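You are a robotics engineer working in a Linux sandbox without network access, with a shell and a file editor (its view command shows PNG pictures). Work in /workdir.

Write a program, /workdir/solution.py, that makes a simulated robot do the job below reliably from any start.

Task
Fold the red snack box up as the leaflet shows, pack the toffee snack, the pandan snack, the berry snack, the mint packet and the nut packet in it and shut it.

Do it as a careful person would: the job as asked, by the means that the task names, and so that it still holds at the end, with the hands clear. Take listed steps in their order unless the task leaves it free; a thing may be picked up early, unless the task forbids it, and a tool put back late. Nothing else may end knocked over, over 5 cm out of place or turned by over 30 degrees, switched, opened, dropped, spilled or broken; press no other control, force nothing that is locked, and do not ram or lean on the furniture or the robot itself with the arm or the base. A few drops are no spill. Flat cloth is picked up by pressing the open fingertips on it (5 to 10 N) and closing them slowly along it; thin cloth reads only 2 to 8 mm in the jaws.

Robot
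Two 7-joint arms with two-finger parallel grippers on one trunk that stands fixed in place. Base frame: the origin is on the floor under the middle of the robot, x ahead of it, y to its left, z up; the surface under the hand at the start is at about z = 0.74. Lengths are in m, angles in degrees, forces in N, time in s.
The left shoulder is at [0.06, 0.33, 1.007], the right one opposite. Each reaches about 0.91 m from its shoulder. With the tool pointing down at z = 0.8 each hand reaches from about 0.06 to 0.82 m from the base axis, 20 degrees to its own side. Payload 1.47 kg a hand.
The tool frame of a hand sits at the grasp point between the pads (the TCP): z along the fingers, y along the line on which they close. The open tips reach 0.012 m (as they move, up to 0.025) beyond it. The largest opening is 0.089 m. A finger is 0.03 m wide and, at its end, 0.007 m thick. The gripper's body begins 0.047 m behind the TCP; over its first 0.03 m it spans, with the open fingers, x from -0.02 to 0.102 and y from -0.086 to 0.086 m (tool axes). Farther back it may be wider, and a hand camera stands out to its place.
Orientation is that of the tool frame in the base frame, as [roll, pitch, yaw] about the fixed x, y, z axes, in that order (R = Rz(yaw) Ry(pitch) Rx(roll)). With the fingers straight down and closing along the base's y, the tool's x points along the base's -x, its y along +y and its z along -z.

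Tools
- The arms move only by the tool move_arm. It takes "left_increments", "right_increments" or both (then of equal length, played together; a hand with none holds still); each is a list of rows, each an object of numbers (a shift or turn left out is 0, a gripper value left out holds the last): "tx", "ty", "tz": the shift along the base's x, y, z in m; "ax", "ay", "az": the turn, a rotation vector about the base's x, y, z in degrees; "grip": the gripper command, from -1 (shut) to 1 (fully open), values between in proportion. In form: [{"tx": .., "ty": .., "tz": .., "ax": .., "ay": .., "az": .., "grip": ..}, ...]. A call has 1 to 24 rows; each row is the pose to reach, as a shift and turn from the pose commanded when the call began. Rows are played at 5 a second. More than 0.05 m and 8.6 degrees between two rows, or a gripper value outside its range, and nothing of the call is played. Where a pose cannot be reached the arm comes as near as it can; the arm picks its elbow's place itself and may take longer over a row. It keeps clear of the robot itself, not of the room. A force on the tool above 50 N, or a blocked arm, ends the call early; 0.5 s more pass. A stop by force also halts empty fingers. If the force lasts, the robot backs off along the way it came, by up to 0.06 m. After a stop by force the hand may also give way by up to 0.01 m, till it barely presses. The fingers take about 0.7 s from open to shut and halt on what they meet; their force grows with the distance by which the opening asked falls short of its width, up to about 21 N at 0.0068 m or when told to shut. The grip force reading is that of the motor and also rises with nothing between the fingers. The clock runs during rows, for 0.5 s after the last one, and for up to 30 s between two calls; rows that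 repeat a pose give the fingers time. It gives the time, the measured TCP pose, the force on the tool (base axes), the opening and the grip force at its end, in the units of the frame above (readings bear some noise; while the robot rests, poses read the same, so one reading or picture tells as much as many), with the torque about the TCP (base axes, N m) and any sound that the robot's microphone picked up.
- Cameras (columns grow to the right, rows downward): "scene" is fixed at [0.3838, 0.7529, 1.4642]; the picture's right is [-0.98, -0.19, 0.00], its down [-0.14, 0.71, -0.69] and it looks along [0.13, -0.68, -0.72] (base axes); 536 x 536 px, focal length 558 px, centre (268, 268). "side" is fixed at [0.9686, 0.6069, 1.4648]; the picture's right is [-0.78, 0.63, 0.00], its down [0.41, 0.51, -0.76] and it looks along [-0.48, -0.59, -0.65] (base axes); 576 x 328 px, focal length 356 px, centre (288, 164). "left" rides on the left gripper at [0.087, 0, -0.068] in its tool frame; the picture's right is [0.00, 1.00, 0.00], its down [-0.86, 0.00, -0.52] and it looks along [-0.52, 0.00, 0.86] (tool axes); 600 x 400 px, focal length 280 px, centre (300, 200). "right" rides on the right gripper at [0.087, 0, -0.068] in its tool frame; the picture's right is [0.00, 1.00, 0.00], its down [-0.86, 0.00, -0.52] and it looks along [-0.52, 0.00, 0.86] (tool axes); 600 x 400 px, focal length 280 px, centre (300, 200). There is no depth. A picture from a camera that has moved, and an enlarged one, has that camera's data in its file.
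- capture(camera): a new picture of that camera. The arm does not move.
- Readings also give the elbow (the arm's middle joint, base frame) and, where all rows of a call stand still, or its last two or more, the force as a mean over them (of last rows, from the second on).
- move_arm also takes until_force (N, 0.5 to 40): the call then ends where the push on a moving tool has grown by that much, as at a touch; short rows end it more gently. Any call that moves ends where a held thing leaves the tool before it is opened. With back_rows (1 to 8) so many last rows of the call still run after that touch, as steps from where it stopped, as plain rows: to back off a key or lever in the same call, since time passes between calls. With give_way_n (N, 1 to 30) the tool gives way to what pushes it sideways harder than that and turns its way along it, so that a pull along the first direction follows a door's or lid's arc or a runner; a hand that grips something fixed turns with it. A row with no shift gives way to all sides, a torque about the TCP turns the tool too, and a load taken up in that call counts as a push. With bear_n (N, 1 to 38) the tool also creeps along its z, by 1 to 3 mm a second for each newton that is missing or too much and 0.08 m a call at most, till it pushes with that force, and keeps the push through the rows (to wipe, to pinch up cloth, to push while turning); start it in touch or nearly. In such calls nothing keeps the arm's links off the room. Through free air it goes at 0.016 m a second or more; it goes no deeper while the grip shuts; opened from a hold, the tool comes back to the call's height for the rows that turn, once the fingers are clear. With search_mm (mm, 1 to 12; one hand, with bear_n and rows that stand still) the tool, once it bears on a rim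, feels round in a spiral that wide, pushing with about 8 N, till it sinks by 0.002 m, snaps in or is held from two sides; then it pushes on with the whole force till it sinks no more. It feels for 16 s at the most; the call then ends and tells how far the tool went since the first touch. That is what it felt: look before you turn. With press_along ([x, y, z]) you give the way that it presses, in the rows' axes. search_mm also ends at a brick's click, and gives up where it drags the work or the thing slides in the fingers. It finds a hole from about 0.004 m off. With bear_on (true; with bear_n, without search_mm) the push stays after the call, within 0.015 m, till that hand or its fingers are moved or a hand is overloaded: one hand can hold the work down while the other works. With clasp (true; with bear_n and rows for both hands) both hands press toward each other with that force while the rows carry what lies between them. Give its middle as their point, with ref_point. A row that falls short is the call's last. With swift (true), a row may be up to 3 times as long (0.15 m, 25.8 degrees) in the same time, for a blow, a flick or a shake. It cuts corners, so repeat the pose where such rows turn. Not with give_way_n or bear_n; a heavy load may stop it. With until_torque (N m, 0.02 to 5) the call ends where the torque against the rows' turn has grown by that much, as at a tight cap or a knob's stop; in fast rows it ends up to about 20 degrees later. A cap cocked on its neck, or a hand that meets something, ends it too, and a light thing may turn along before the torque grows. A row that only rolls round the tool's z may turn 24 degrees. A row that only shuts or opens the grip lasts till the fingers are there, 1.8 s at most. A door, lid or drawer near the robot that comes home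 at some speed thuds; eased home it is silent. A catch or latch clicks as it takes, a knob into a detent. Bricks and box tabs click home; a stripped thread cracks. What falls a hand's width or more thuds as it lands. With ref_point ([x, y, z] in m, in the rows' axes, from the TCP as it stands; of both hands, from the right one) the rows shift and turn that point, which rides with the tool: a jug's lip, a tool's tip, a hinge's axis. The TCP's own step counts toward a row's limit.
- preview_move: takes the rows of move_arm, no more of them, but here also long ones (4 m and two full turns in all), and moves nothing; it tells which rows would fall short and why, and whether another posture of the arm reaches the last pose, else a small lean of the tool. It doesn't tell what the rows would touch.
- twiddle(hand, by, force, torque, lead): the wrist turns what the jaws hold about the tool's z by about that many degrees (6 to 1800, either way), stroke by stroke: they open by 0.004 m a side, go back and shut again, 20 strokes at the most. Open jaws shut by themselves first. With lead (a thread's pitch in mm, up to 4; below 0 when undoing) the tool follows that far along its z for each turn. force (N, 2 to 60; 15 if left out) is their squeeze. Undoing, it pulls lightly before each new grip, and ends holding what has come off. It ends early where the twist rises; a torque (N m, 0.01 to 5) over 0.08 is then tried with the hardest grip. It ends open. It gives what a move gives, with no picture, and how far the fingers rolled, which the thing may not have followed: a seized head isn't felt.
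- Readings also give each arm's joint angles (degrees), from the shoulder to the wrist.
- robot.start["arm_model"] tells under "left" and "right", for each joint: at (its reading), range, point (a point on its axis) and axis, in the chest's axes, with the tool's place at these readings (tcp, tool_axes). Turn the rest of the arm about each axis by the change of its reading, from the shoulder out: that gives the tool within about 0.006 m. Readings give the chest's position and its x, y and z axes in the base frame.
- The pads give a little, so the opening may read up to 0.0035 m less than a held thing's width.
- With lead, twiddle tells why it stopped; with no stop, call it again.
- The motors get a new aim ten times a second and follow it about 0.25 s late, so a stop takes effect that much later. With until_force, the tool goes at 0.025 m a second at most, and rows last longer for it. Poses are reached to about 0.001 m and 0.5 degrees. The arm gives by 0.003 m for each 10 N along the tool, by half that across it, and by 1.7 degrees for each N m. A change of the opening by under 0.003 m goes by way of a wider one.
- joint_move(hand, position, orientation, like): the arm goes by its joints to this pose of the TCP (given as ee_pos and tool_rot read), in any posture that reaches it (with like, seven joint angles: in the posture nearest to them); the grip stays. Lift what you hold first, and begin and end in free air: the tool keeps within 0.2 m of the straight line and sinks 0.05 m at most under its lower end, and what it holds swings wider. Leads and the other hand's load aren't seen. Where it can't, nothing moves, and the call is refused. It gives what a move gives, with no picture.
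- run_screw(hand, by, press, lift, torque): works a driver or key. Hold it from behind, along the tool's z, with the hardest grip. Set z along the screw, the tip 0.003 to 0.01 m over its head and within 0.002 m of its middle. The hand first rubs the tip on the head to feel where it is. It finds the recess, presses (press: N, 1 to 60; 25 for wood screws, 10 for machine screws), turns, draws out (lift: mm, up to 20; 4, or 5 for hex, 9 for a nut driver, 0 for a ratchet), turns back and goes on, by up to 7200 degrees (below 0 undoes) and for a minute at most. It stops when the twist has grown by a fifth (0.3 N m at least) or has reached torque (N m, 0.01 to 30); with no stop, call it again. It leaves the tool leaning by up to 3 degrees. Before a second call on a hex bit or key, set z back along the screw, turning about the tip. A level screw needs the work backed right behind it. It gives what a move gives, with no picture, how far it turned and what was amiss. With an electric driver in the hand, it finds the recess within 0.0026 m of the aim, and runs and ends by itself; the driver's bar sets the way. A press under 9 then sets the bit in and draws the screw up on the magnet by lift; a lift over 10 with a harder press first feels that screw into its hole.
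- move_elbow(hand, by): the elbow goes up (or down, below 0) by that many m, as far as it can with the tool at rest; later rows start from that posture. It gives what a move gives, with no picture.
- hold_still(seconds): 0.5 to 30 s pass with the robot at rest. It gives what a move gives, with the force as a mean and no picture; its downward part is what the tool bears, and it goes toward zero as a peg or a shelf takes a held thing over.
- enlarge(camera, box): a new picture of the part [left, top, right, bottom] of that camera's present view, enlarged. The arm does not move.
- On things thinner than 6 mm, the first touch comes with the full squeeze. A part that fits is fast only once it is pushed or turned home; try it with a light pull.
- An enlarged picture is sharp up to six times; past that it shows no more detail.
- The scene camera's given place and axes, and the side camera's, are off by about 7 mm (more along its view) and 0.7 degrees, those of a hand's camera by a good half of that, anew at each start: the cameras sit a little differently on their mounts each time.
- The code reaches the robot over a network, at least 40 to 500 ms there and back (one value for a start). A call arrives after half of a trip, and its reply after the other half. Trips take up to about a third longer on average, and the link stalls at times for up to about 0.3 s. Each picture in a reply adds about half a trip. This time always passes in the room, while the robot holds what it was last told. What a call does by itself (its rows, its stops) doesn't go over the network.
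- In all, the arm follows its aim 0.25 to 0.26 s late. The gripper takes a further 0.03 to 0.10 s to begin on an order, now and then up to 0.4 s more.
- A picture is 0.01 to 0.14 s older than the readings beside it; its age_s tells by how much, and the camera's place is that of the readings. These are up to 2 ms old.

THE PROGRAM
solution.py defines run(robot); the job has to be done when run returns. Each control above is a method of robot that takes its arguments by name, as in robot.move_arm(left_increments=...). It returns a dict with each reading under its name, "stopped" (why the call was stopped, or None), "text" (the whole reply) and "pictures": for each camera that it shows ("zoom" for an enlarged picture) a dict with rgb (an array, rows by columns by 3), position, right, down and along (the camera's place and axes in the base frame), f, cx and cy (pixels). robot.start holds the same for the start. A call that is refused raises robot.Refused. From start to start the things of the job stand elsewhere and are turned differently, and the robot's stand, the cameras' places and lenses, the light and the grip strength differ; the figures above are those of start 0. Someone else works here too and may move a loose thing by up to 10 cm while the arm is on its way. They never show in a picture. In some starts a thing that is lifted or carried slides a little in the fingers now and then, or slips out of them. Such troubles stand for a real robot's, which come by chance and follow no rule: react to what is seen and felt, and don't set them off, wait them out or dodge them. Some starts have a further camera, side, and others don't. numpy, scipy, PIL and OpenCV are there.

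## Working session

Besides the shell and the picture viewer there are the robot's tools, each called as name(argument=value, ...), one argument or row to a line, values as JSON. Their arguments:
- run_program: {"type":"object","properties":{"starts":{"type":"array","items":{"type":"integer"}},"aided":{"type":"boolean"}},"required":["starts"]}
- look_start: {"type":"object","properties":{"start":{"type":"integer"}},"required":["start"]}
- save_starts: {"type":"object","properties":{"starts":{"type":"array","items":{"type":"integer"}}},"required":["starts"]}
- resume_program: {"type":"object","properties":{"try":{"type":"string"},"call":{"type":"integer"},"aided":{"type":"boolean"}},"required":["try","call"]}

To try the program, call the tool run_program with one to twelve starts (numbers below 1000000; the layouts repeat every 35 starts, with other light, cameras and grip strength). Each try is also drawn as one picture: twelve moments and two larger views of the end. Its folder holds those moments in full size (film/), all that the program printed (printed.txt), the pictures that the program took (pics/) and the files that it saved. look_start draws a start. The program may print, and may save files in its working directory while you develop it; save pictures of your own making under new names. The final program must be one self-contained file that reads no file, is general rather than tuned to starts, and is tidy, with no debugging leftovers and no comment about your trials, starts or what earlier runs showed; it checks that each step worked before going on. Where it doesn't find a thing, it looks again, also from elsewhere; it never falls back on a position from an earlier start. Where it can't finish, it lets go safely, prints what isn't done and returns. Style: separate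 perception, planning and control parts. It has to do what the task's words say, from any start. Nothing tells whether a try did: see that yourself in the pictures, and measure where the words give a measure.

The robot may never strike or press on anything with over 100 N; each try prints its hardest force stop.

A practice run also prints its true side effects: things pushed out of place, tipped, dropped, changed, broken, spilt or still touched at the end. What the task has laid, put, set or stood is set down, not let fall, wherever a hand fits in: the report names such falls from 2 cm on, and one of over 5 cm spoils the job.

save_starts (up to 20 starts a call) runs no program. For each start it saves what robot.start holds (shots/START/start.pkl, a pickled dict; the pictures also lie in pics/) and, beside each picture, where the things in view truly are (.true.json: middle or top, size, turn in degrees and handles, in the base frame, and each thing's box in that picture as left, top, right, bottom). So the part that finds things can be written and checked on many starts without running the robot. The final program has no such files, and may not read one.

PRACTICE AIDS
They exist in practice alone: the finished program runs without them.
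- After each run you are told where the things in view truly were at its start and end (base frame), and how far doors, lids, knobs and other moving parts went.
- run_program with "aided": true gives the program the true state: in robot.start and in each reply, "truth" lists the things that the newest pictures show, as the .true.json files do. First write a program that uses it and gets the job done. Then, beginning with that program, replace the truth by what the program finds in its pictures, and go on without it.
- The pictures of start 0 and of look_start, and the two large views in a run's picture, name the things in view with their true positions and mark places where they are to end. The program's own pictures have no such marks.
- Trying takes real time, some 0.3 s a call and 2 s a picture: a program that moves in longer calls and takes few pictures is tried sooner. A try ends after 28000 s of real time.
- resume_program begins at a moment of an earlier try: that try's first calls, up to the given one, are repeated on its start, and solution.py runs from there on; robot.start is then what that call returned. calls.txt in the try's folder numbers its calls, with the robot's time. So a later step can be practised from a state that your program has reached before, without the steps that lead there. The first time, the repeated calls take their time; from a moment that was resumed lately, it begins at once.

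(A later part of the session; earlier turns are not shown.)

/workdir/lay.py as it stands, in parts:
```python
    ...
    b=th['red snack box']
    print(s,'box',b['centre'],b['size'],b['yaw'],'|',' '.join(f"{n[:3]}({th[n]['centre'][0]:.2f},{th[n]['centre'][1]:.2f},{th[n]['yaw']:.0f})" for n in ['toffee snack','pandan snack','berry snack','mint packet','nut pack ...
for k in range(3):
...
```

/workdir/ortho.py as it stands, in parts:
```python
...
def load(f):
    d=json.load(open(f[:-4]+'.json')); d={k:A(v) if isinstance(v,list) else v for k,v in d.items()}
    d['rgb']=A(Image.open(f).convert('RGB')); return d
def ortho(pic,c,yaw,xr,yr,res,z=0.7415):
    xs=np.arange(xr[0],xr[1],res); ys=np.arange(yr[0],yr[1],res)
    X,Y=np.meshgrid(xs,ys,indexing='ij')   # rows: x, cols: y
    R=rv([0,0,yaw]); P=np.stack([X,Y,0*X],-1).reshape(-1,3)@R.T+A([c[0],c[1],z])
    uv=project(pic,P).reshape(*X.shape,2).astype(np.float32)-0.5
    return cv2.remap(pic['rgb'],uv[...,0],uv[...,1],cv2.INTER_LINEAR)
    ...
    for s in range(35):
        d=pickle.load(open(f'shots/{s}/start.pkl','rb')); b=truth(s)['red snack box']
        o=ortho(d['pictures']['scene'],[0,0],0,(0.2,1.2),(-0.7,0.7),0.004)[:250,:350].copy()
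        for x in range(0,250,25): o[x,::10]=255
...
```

View /workdir/pics/a.jpg

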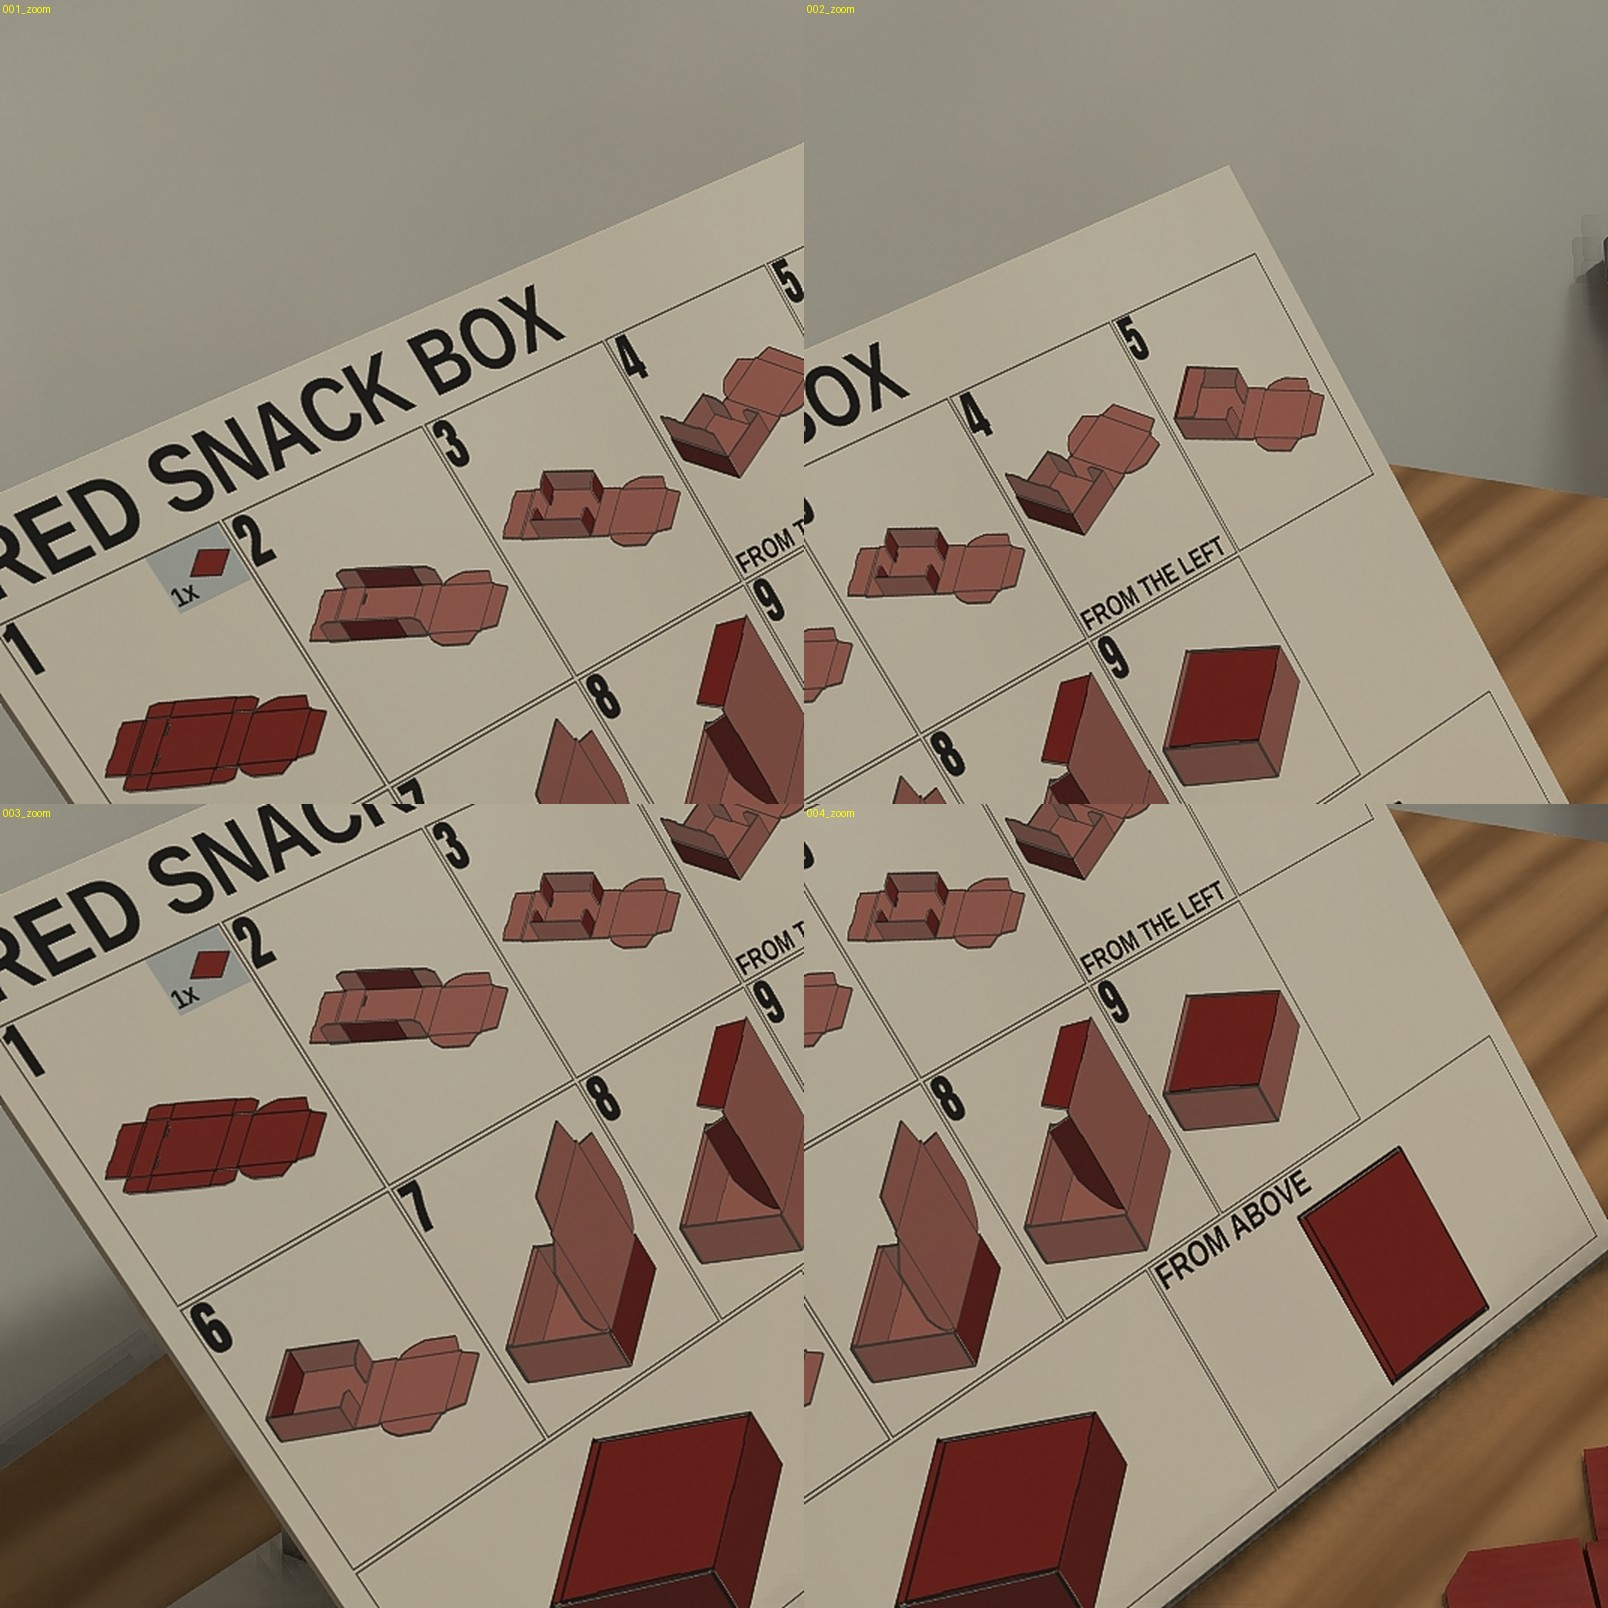

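```bash
cd /workdir; cat > t.py <<'E'
from ortho import *
import cv2
E={}
im=np.zeros((7*200,5*350,3),np.uint8)
for s in range(35):
    d=pickle.load(open(f'shots/{s}/start.pkl','rb')); P=[]
    xs=np.arange(0.2,0.62,0.002)
    for cam in d['pictures']:
        pic=d['pictures'][cam]
        o=ortho(pic,[0,0],0,(0.2,0.62),(-0.6,0.6),0.002,z=0.74).astype(np.float32)[:len(xs)]
        ok=o.sum(2)>0
        l=np.log(o+8); g=np.abs(l[4:]-l[:-4]).sum(2); v=ok[4:]&ok[:-4]
        pr=np.array([np.median(g[i][v[i]]) if v[i].sum()>50 else np.nan for i in range(len(g))])
        P.append(pr)
    P=np.array(P); m=np.nanmean(np.log(P+0.05),0); i=np.nanargmax(m); E[s]=round(xs[i+2],3)
    o=ortho(d['pictures']['scene'],[0,0],0,(0.2,1.0),(-0.7,0.7),0.004,z=0.74)[:200,:350].copy()
    o[int((E[s]-0.2)/0.004),::4]=(0,255,255)
    cv2.putText(o,f'{s} {E[s]}',(5,20),0,0.7,(255,255,0),2)
    im[(s//5)*200:(s//5+1)*200,(s%5)*350:(s%5+1)*350]=o
Image.fromarray(im).save('pics/a.jpg',quality=88)
print({k:float(v) for k,v in E.items()})
E
python t.py 2>&1 | tail -1
```

```text
{0: 0.31, 1: 0.312, 2: 0.416, 3: 0.368, 4: 0.458, 5: 0.386, 6: 0.322, 7: 0.42, 8: 0.47, 9: 0.226, 10: 0.368, 11: 0.46, 12: 0.504, 13: 0.416, 14: 0.324, 15: 0.414, 16: 0.464, 17: 0.336, 18: 0.366, 19: 0.462, 20: 0.228, 21: 0.316, 22: 0.418, 23: 0.228, 24: 0.414, 25: 0.32, 26: 0.224, 27: 0.418, 28: 0.328, 29: 0.416, 30: 0.224, 31: 0.414, 32: 0.366, 33: 0.418, 34: 0.372}
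```

View /workdir/pics/a.jpg

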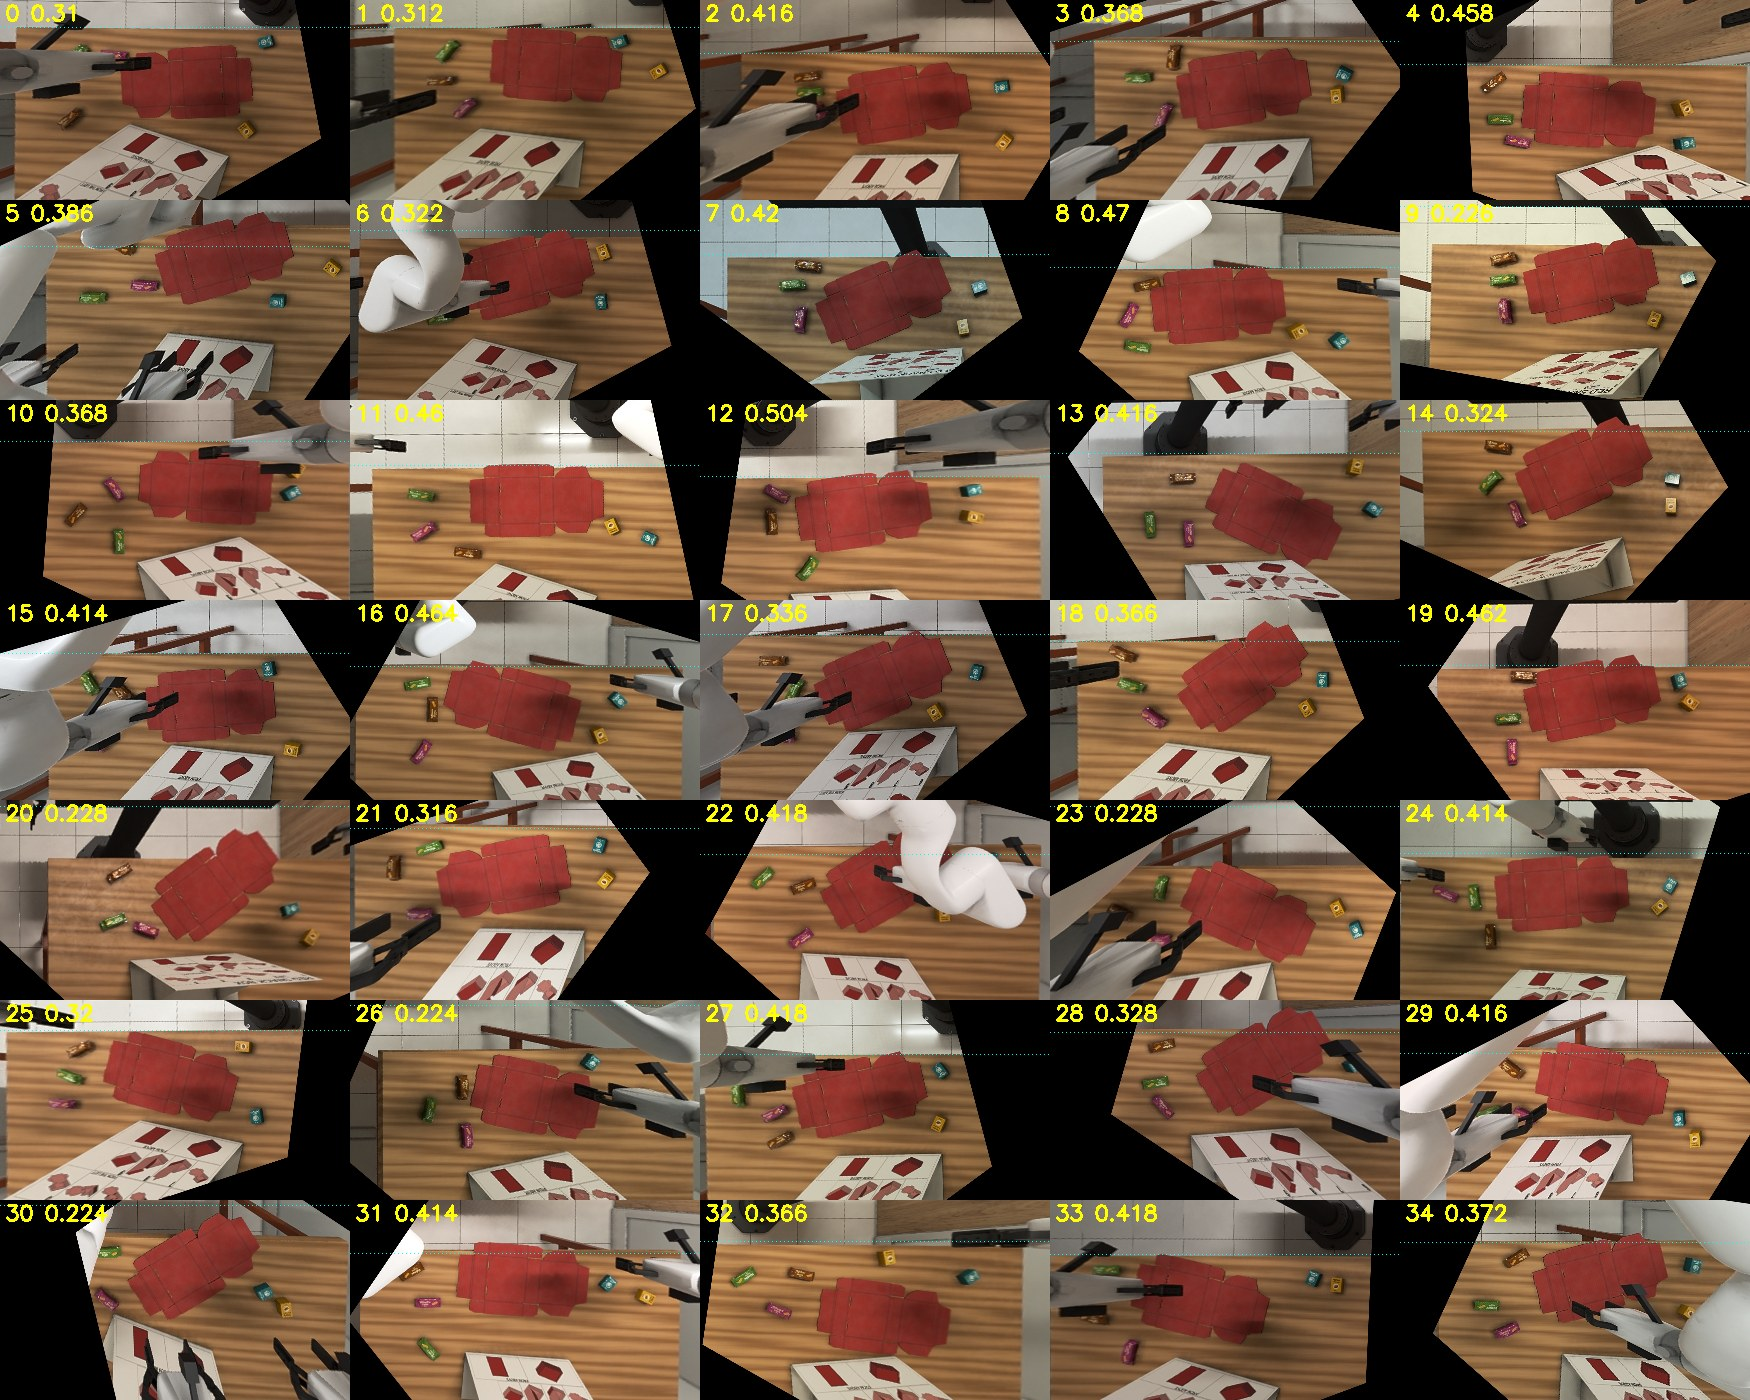

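```bash
cd /workdir; mkdir -p src
python - <<'E'
import pickle,numpy as np
d=pickle.load(open('/workdir/shots/3/start.pkl','rb'))
print([k for k in d])
for h in('left','right'): print(d['arm_model'][h])
E
```

```text
['stopped', 'text', 't', 'left_ee_pos', 'left_tool_rot', 'left_wrist_force', 'left_moment', 'left_grip_width', 'left_grasp_force', 'left_joint angles', 'left_elbow', 'right_ee_pos', 'right_tool_rot', 'right_wrist_force', 'right_moment', 'right_grip_width', 'right_grasp_force', 'right_joint angles', 'right_elbow', 'chest position', 'chest axes', 'pictures', 'arm_model']
{'at': [40.21, -11.76, -13.16, 117.32, -2.76, 74.16, -151.91], 'range': [[-175.0, 175.0], [-116.0, 118.0], [-175.0, 175.0], [-3.0, 181.0], [-175.0, 175.0], [-95.0, 178.0], [-175.0, 175.0]], 'point': [[0.06, 0.33, 0.0], [0.06, 0.33, 0.0], [0.0144, 0.3686, 0.2868], [0.0603, 0.3454, 0.2973], [0.3714, 0.1837, 0.2783], [0.3714, 0.1837, 0.2783], [0.4385, 0.1479, 0.1813]], 'axis': [[0.0, 0.0, -1.0], [0.6456, 0.7636, 0.0], [0.1557, -0.1316, -0.979], [0.4585, 0.8875, -0.0464], [-0.8488, 0.4528, 0.2729], [0.4706, 0.8823, 0.0], [-0.0001, 0.0001, 1.0]], 'slides': [False, False, False, False, False, False, False], 'tcp': [0.4385, 0.1479, 0.0315], 'tool_axes': [[-1.0, -0.0003, -0.0001], [-0.0003, 1.0, -0.0001], [0.0001, -0.0001, -1.0]]}
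{'at': [81.66, -27.3, -50.85, 126.47, -21.88, 72.81, -139.12], 'range': [[-175.0, 175.0], [-116.0, 118.0], [-175.0, 175.0], [-3.0, 181.0], [-175.0, 175.0], [-95.0, 178.0], [-175.0, 175.0]], 'point': [[0.06, -0.33, 0.0], [0.06, -0.33, 0.0], [0.0405, -0.463, 0.2604], [0.0851, -0.4397, 0.2756], [0.3673, -0.2333, 0.2431], [0.3673, -0.2333, 0.2431], [0.4248, -0.1836, 0.1461]], 'axis': [[0.0, 0.0, 1.0], [-0.9894, 0.1451, 0.0], [-0.0665, -0.4538, 0.8886], [-0.5247, 0.7735, 0.3557], [0.722, 0.6256, -0.2954], [-0.6549, 0.7557, -0.0003], [0.0003, -0.0002, -1.0]], 'slides': [False, False, False, False, False, False, False], 'tcp': [0.4248, -0.1836, -0.0037], 'tool_axes': [[-1.0, -0.0005, -0.0003], [-0.0005, 1.0, -0.0002], [0.0003, -0.0002, -1.0]]}
```

```bash
cd /workdir; cat > src/a_common.py <<'E'
"""Fold the red snack box as the leaflet shows, pack the five snacks and shut it.

Parts: geometry (the box, the hands), perception (pictures to poses), planning
(poses to paths), control (paths to robot calls) and the job that ties them together.
Lengths are in metres, angles in degrees and forces in newtons.
"""
import math
from dataclasses import dataclass, field, replace

import cv2
import numpy as np
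from scipy import ndimage, optimize
from scipy.spatial.transform import Rotation

# ----------------------------------------------------------------------------
# Geometry
# ----------------------------------------------------------------------------

MM = 0.001
UP = np.array([0.0, 0.0, 1.0])
HANDS = ("left", "right")
SHOULDER = {"left": np.array([0.06, 0.33, 1.007]), "right": np.array([0.06, -0.33, 1.007])}
WRIST_BEHIND_TCP = 0.247
FULL_OPENING = 0.089
FINGER_HALF_WIDTH = 0.015
CARD = 0.003


class Setback(Exception):
    """A step did not turn out as it should."""


def vec(*values):
    return np.array(values, float)


def unit(v):
    v = np.asarray(v, float)
    return v / np.linalg.norm(v)


def sin(angle):
    return math.sin(math.radians(angle))


def cos(angle):
    return math.cos(math.radians(angle))


def wrap(angle, period=360.0):
    return (angle + period / 2) % period - period / 2


def azimuth(v):
    return math.degrees(math.atan2(v[1], v[0]))


def level(angle):
    """The level unit vector with this azimuth."""
    return vec(cos(angle), sin(angle), 0)


def rotation(rotvec):
    return Rotation.from_rotvec(np.asarray(rotvec, float), degrees=True).as_matrix()


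def tip_length(opening):
    """How far the fingertips reach beyond the TCP; they swing on parallel links."""
    return math.sqrt(0.055 ** 2 - (opening / 2 - 0.009) ** 2) - 0.030


TIP = vec(0, 0, tip_length(0))
TIP_CORNER = TIP - vec(FINGER_HALF_WIDTH, 0, 0)


@dataclass(frozen=True)
class Pose:
    """A hand's pose: its TCP, the azimuth of its camera's side, and how its back leans.

    The lean is a level vector whose length is the angle from the vertical.
    """
    position: np.ndarray
    heading: float
    lean: np.ndarray = field(default_factory=lambda: np.zeros(3))

    @classmethod
    def at(cls, point, heading, lean=(0, 0, 0), part=TIP):
        """The pose that brings a part of the hand (tool axes) to a point."""
        pose = cls(np.zeros(3), heading, np.asarray(lean, float))
        return replace(pose, position=point - pose.axes @ part)

    @classmethod
    def from_reading(cls, position, roll_pitch_yaw):
        axes = Rotation.from_euler("xyz", roll_pitch_yaw, degrees=True).as_matrix()
        back = -axes[:, 2]
        lean = level(azimuth(back)) * math.degrees(math.acos(min(1.0, back[2])))
        upright = rotation(np.cross(lean, UP)) @ axes
        return cls(np.array(position, float), azimuth(upright[:, 0]), lean)

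    @property
    def axes(self):
        return rotation(np.cross(UP, self.lean)) @ rotation(UP * self.heading) @ np.diag([1.0, -1.0, -1.0])

    @property
    def wrist(self):
        return self.point(vec(0, 0, -WRIST_BEHIND_TCP))

    def point(self, part=TIP):
        return self.position + self.axes @ part

    def shifted(self, shift):
        return replace(self, position=self.position + shift)

    def raised_to(self, height):
        """The same pose, with the fingertips at least at this height."""
        return self.shifted(UP * max(0.0, height - self.point()[2]))

    def towards(self, other, share):
        return Pose(self.position + (other.position - self.position) * share,
                    self.heading + (other.heading - self.heading) * share,
                    self.lean + (other.lean - self.lean) * share)


def mirrored(outline):
    return [(-x, y) for x, y in outline]


def symmetric(half):
    return half + mirrored(half[::-1])


@dataclass(frozen=True)
class Panel:
    """A panel of the flat blank, in mm: its outline, a point on its crease and the way out from it."""
    parent: str
    crease: tuple
    out: tuple
    outline: list

    @property
    def length(self):
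        return max(np.dot(np.subtract(p, self.crease), self.out) for p in self.outline) * MM


def blank_panels():
    """The blank's panels, each after its parent. x runs away from the robot, y towards the lid."""
    side = [(91.5, -78.3), (144.5, -78.3), (144.5, 78.3), (91.5, 78.3)]
    ear = [(94.5, 78.3), (143, 78.3), (143, 119), (132.5, 138.5), (94.5, 138.5)]
    wing = [(87, 142.5), (103, 149), (113, 160), (131.5, 191), (131.5, 265), (87, 281)]
    panels = {
        "base": Panel(None, (0, 0), (0, 1), symmetric([(91.5, -81.5), (91.5, 81.5)])),
        "front wall": Panel("base", (0, -81.5), (0, -1), symmetric([(91.5, -134.5), (91.5, -81.5)])),
        "wall top": Panel("front wall", (0, -134.5), (0, -1), symmetric([(91.5, -141.4), (91.5, -134.5)])),
        "inner wall": Panel("wall top", (0, -141.4), (0, -1), symmetric([(87.5, -193), (87.5, -141.4)])),
        "back wall": Panel("base", (0, 81.5), (0, 1), symmetric([(91.5, 81.5), (91.5, 134.6)])),
        "lid": Panel("back wall", (0, 134.6), (0, 1), symmetric([(87, 134.6), (87, 287.5)])),
        "flap": Panel("lid", (0, 287.5), (0, 1), symmetric([(82, 287.5), (71, 333)])),
    }
    for name, s in (("near", -1), ("far", 1)):
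        panels[f"{name} side"] = Panel("base", (91.5 * s, 0), (s, 0), [(x * s, y) for x, y in side])
        panels[f"{name} wing"] = Panel("lid", (87 * s, 225), (s, 0), [(x * s, y) for x, y in wing])
        for end, e in (("front", -1), ("back", 1)):
            panels[f"{name} {end} ear"] = Panel(f"{name} side", (118 * s, 78.3 * e), (0, e),
                                                [(x * s, y * e) for x, y in ear])
    return panels


PANELS = blank_panels()


@dataclass(frozen=True)
class Box:
    """The box: the middle of its base on the table, its turn, and how far each crease is folded.

    Its x axis points away from the robot and its y axis to the lid, which lies on the
    robot's left (lid_side 1) or right (lid_side -1).
    """
    centre: np.ndarray
    yaw: float
    lid_side: int
    folds: dict = field(default_factory=dict)

    def way(self, x, y, z=0.0):
        return level(self.yaw) * x + level(self.yaw + 90) * (y * self.lid_side) + UP * z

    def place(self, x, y, z=0.0):
        """The point with these box coordinates, given in mm."""
        return self.centre + self.way(x, y, z) * MM

    def coordinates(self, point):
        """The box coordinates of a point, in mm."""
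        return np.array([(point - self.centre) @ self.way(*axis) for axis in np.eye(3)]) / MM

    def heading(self, x, y):
        return azimuth(self.way(x, y))

    def folded(self, folds):
        return replace(self, folds={**self.folds, **folds})

    @property
    def lid_hand(self):
        return "left" if self.lid_side > 0 else "right"

    @property
    def front_hand(self):
        return "right" if self.lid_side > 0 else "left"


@dataclass(frozen=True)
class Snack:
    """A snack: its size (length, width, height), the middle of its underside and its length's azimuth."""
    name: str
    size: tuple
    centre: np.ndarray = None
    yaw: float = 0.0


SNACKS = (
    Snack("toffee snack", (0.100, 0.038, 0.018)),
    Snack("pandan snack", (0.100, 0.038, 0.018)),
    Snack("berry snack", (0.100, 0.038, 0.018)),
    Snack("mint packet", (0.055, 0.040, 0.018)),
    Snack("nut packet", (0.055, 0.040, 0.020)),
)
E
cat > src/d_control.py <<'E'
# ----------------------------------------------------------------------------
# Control
# ----------------------------------------------------------------------------

ROWS_PER_CALL = 24
FREE_STEP = 0.045
TURN_STEP = 8.0
ROLL_SIGN = {"left": 1, "right": -1}


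class Arms:
    """Plays paths of poses on the two arms and keeps their latest readings."""

    def __init__(self, robot):
        self.robot = robot
        self.reading = robot.start
        self.aim = {}
        for hand in HANDS:
            self.sync(hand)

    def pose(self, hand):
        return Pose.from_reading(self.reading[f"{hand}_ee_pos"], self.reading[f"{hand}_tool_rot"])

    def force(self, hand):
        return np.array(self.reading[f"{hand}_wrist_force"])

    def opening(self, hand):
        return self.reading[f"{hand}_grip_width"]

    def sync(self, hand):
        """Take the measured pose as the aim, counting the heading as the wrist has wound it."""
        pose = self.pose(hand)
        wound = azimuth(pose.wrist - SHOULDER[hand]) + ROLL_SIGN[hand] * self.reading[f"{hand}_joint angles"][6]
        self.aim[hand] = replace(pose, heading=wound + wrap(pose.heading - wound))

    def play(self, paths, step=FREE_STEP, **options):
        """Play paths of equal length together; a point is a pose or a pair of pose and opening.

        Gives the reason for an early stop, or None.
        """
        rows = self._interpolate(paths, step)
        count = len(next(iter(rows.values())))
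        for first in range(0, count, ROWS_PER_CALL):
            batch = {hand: path[first:first + ROWS_PER_CALL] for hand, path in rows.items()}
            increments = {f"{hand}_increments": [self._row(self.aim[hand], *point) for point in path]
                          for hand, path in batch.items()}
            self.reading = self.robot.move_arm(**increments, **options)
            for hand, path in batch.items():
                self.aim[hand] = path[-1][0]
            if self.reading["stopped"]:
                for hand in batch:
                    self.sync(hand)
                return self.reading["stopped"]
        return None

    def move(self, paths, step=FREE_STEP, **options):
        """Play paths that must not be stopped."""
        stopped = self.play(paths, step, **options)
        if stopped:
            raise Setback(f"a move was stopped: {stopped}")

    def glide(self, paths, step=FREE_STEP):
        """Play paths that end in free air, and make sure that their ends are reached."""
        self.move(paths, step)
        for _ in range(3):
            goals = {hand: self.aim[hand] for hand in paths if self._off_aim(hand)}
            if not goals:
                return
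            for hand in goals:
                self.sync(hand)
            self.move({hand: [goal] for hand, goal in goals.items()}, step)
        for hand in paths:
            if np.linalg.norm(self.pose(hand).position - self.aim[hand].position) > 0.006:
                self.sync(hand)
                raise Setback(f"the {hand} hand does not reach its place")

    def travel(self, goals, height, openings=None):
        """Go up to a height, across and down to the goals."""
        openings = openings or {}
        self.glide({hand: [self.aim[hand].raised_to(height), (goal.raised_to(height), openings.get(hand)), goal]
                    for hand, goal in goals.items()})

    def nudge(self, hand, shift, step=FREE_STEP, **options):
        return self.play({hand: [self.aim[hand].shifted(shift)]}, step, **options)

    def stay(self, hand, rows, opening=None, **options):
        return self.play({hand: [(self.aim[hand], opening)] * rows}, **options)

    def wait(self, seconds):
        self.reading = self.robot.hold_still(seconds=seconds)

    def press(self, hand, force):
        """Bear down on what is just below the fingertips, and keep the push."""
        way = self._pressing_way(hand)
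        self.stay(hand, 5, bear_n=force, bear_on=True, press_along=way.tolist())
        if self.force(hand)[2] < 0.6 * force:
            raise Setback(f"the {hand} hand finds nothing to press on")

    def unpress(self, hand, rise=0.03, step=0.01):
        """Take the push off the way it came, and lift the hand."""
        eased = self.aim[hand].shifted(-self._pressing_way(hand) * 0.012)
        self.move({hand: [eased, eased.shifted(UP * rise)]}, step)
        self.sync(hand)

    def _pressing_way(self, hand):
        """Down and a little to the shoulder, since a pressing arm gives outwards."""
        return unit(0.3 * level(azimuth(SHOULDER[hand] - self.aim[hand].position)) - UP)

    def _off_aim(self, hand):
        pose, aim = self.pose(hand), self.aim[hand]
        return (np.linalg.norm(pose.position - aim.position) > 0.002
                or np.linalg.norm(self._turn(pose, aim)) > 1.0)

    def _interpolate(self, paths, step):
        rows = {hand: [] for hand in paths}
        last = {hand: self.aim[hand] for hand in paths}
        for points in zip(*paths.values()):
            legs, count = {}, 1
            for hand, point in zip(paths, points):
                pose, opening = point if isinstance(point, tuple) else (point, None)
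                pose = self._unwound(hand, pose, last[hand])
                turn = abs(pose.heading - last[hand].heading) + np.linalg.norm(pose.lean - last[hand].lean)
                distance = np.linalg.norm(pose.position - last[hand].position)
                count = max(count, math.ceil(distance / step - 1e-6), math.ceil(turn / TURN_STEP))
                legs[hand] = pose, opening
            for hand, (pose, opening) in legs.items():
                rows[hand] += [(last[hand].towards(pose, (i + 1) / count), opening) for i in range(count)]
                last[hand] = pose
        return rows

    @staticmethod
    def _unwound(hand, pose, before):
        """Count the heading so that the camera never swings past the shoulder, where the wrist's range ends."""
        if abs(wrap(pose.heading - before.heading)) < 1e-6:
            return replace(pose, heading=before.heading)
        outward = azimuth(pose.wrist - SHOULDER[hand])
        return replace(pose, heading=outward + wrap(pose.heading - outward))

    @staticmethod
    def _turn(start, end):
        return Rotation.from_matrix(end.axes @ start.axes.T).as_rotvec(degrees=True)

    def _row(self, start, pose, opening):
        values = [*(pose.position - start.position), *self._turn(start, pose)]
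        row = dict(zip(("tx", "ty", "tz", "ax", "ay", "az"), map(float, values)))
        if opening is not None:
            row["grip"] = float(np.clip(2 * opening / FULL_OPENING - 1, -1, 1))
        return row
E
```

```text
(no output)
```

```bash
cd /workdir; head -c 1500 runs/018_start3/calls.txt; ls runs/018_start3 runs/018_start3/pics | head -30; cat runs/018_start3/printed.txt | head -c 1500
```

```text
1 1.6 s move_arm
2 6.2 s joint_move
3 8.5 s joint_move
4 10.1 s move_arm
5 12.0 s move_arm
6 12.3 s enlarge
7 13.6 s move_arm
8 15.0 s move_arm
9 17.8 s move_arm
10 23.3 s move_arm
11 25.6 s move_arm
12 31.0 s move_arm
13 32.4 s move_arm
14 34.5 s move_arm
15 37.3 s move_arm
16 38.7 s move_arm
17 69.5 s hold_still
18 71.7 s move_arm
19 74.4 s move_arm
20 77.5 s move_arm
21 80.5 s move_arm
22 83.2 s move_arm
23 86.2 s move_arm
24 97.0 s hold_still
25 100.0 s move_arm
26 102.8 s move_arm
27 105.8 s move_arm
28 126.7 s hold_still
29 129.6 s move_arm
30 132.4 s move_arm
31 135.4 s move_arm
32 166.2 s hold_still
33 169.2 s move_arm
34 171.9 s move_arm
35 174.9 s move_arm
36 205.7 s hold_still
37 236.4 s hold_still
38 239.4 s move_arm
39 242.2 s move_arm
40 245.2 s move_arm
41 276.0 s hold_still
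42 306.8 s hold_still
43 337.6 s hold_still
44 368.4 s hold_still
45 371.4 s move_arm
46 374.1 s move_arm
47 375.9 s move_arm
runs/018_start3:
calls.txt
film
film.png
pics
printed.txt
solution.py

runs/018_start3/pics:
000_left.json
000_left.png
000_right.json
000_right.png
000_scene.json
000_scene.png
000_side.json
000_side.png
008_zoom.json
008_zoom.png
 -143.9,0.1 f-5.3,3.8 M-0.21 |lift -128.0,34.9 f-11.8,3.4 M0.27 ls=40.9|set -149.0,10.0 f-0.3,0.3 M-0.01 ls=15.6| -89.5,41.5 f-3.4,-2.1 M0.13 ls=89.1|
90+0 -89.4,41.5 f-3.8,-1.0 M0.15 ls=89.2|w -89.4,41.5 f-3.8,-1.0 M0.15 ls=89.2|ls=47.3|
90+30 -88.7,43.3 f-3.2,-0.6 M0.13 ls=90.0|w -88.5,43.5 f-2.7,-1.3 M0.11 ls=90.0|ls=52.1|
130+0 -60.4,36.0 f-2.6,1.1 M0.12 ls=129.6|w -60.4,36.0 f-2.6,1.1 M0.12 ls=129.6|ls=67.5|
130+10 -59.8,34.7 f-1.1,1.8 M0.09 ls=131.3|w -60.4,34.5 f-1.7,2.5 M0.14 ls=131.1|ls=77.6|
130+20 -60.1,35.3 f-1.6,1.4 M0.10 ls=130.9|w -60.4,35.3 f-1.3,2.5 M0.12 ls=130.6|ls=77.6|
130+30 -60.0,35.4 f-2.1,2.2 M0.14 ls=130.6|w -60.2,35.4 f-1.5,1.6 M0.10 ls=130.6|ls=77.6|
130+60 -60.3,35.1 f0.5,2.7 M0.07 ls=130.9|w -60.9,34.7 f-1.4,2.8 M0.13 ls=130.8|ls=77.6|
130+120 -61.6,35.3 f-3.2,0.5 M0.12 ls=129.4|w -61.2,35.7 f-2.4,1.7 M0.13 ls=129.3|ls=77.6
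```

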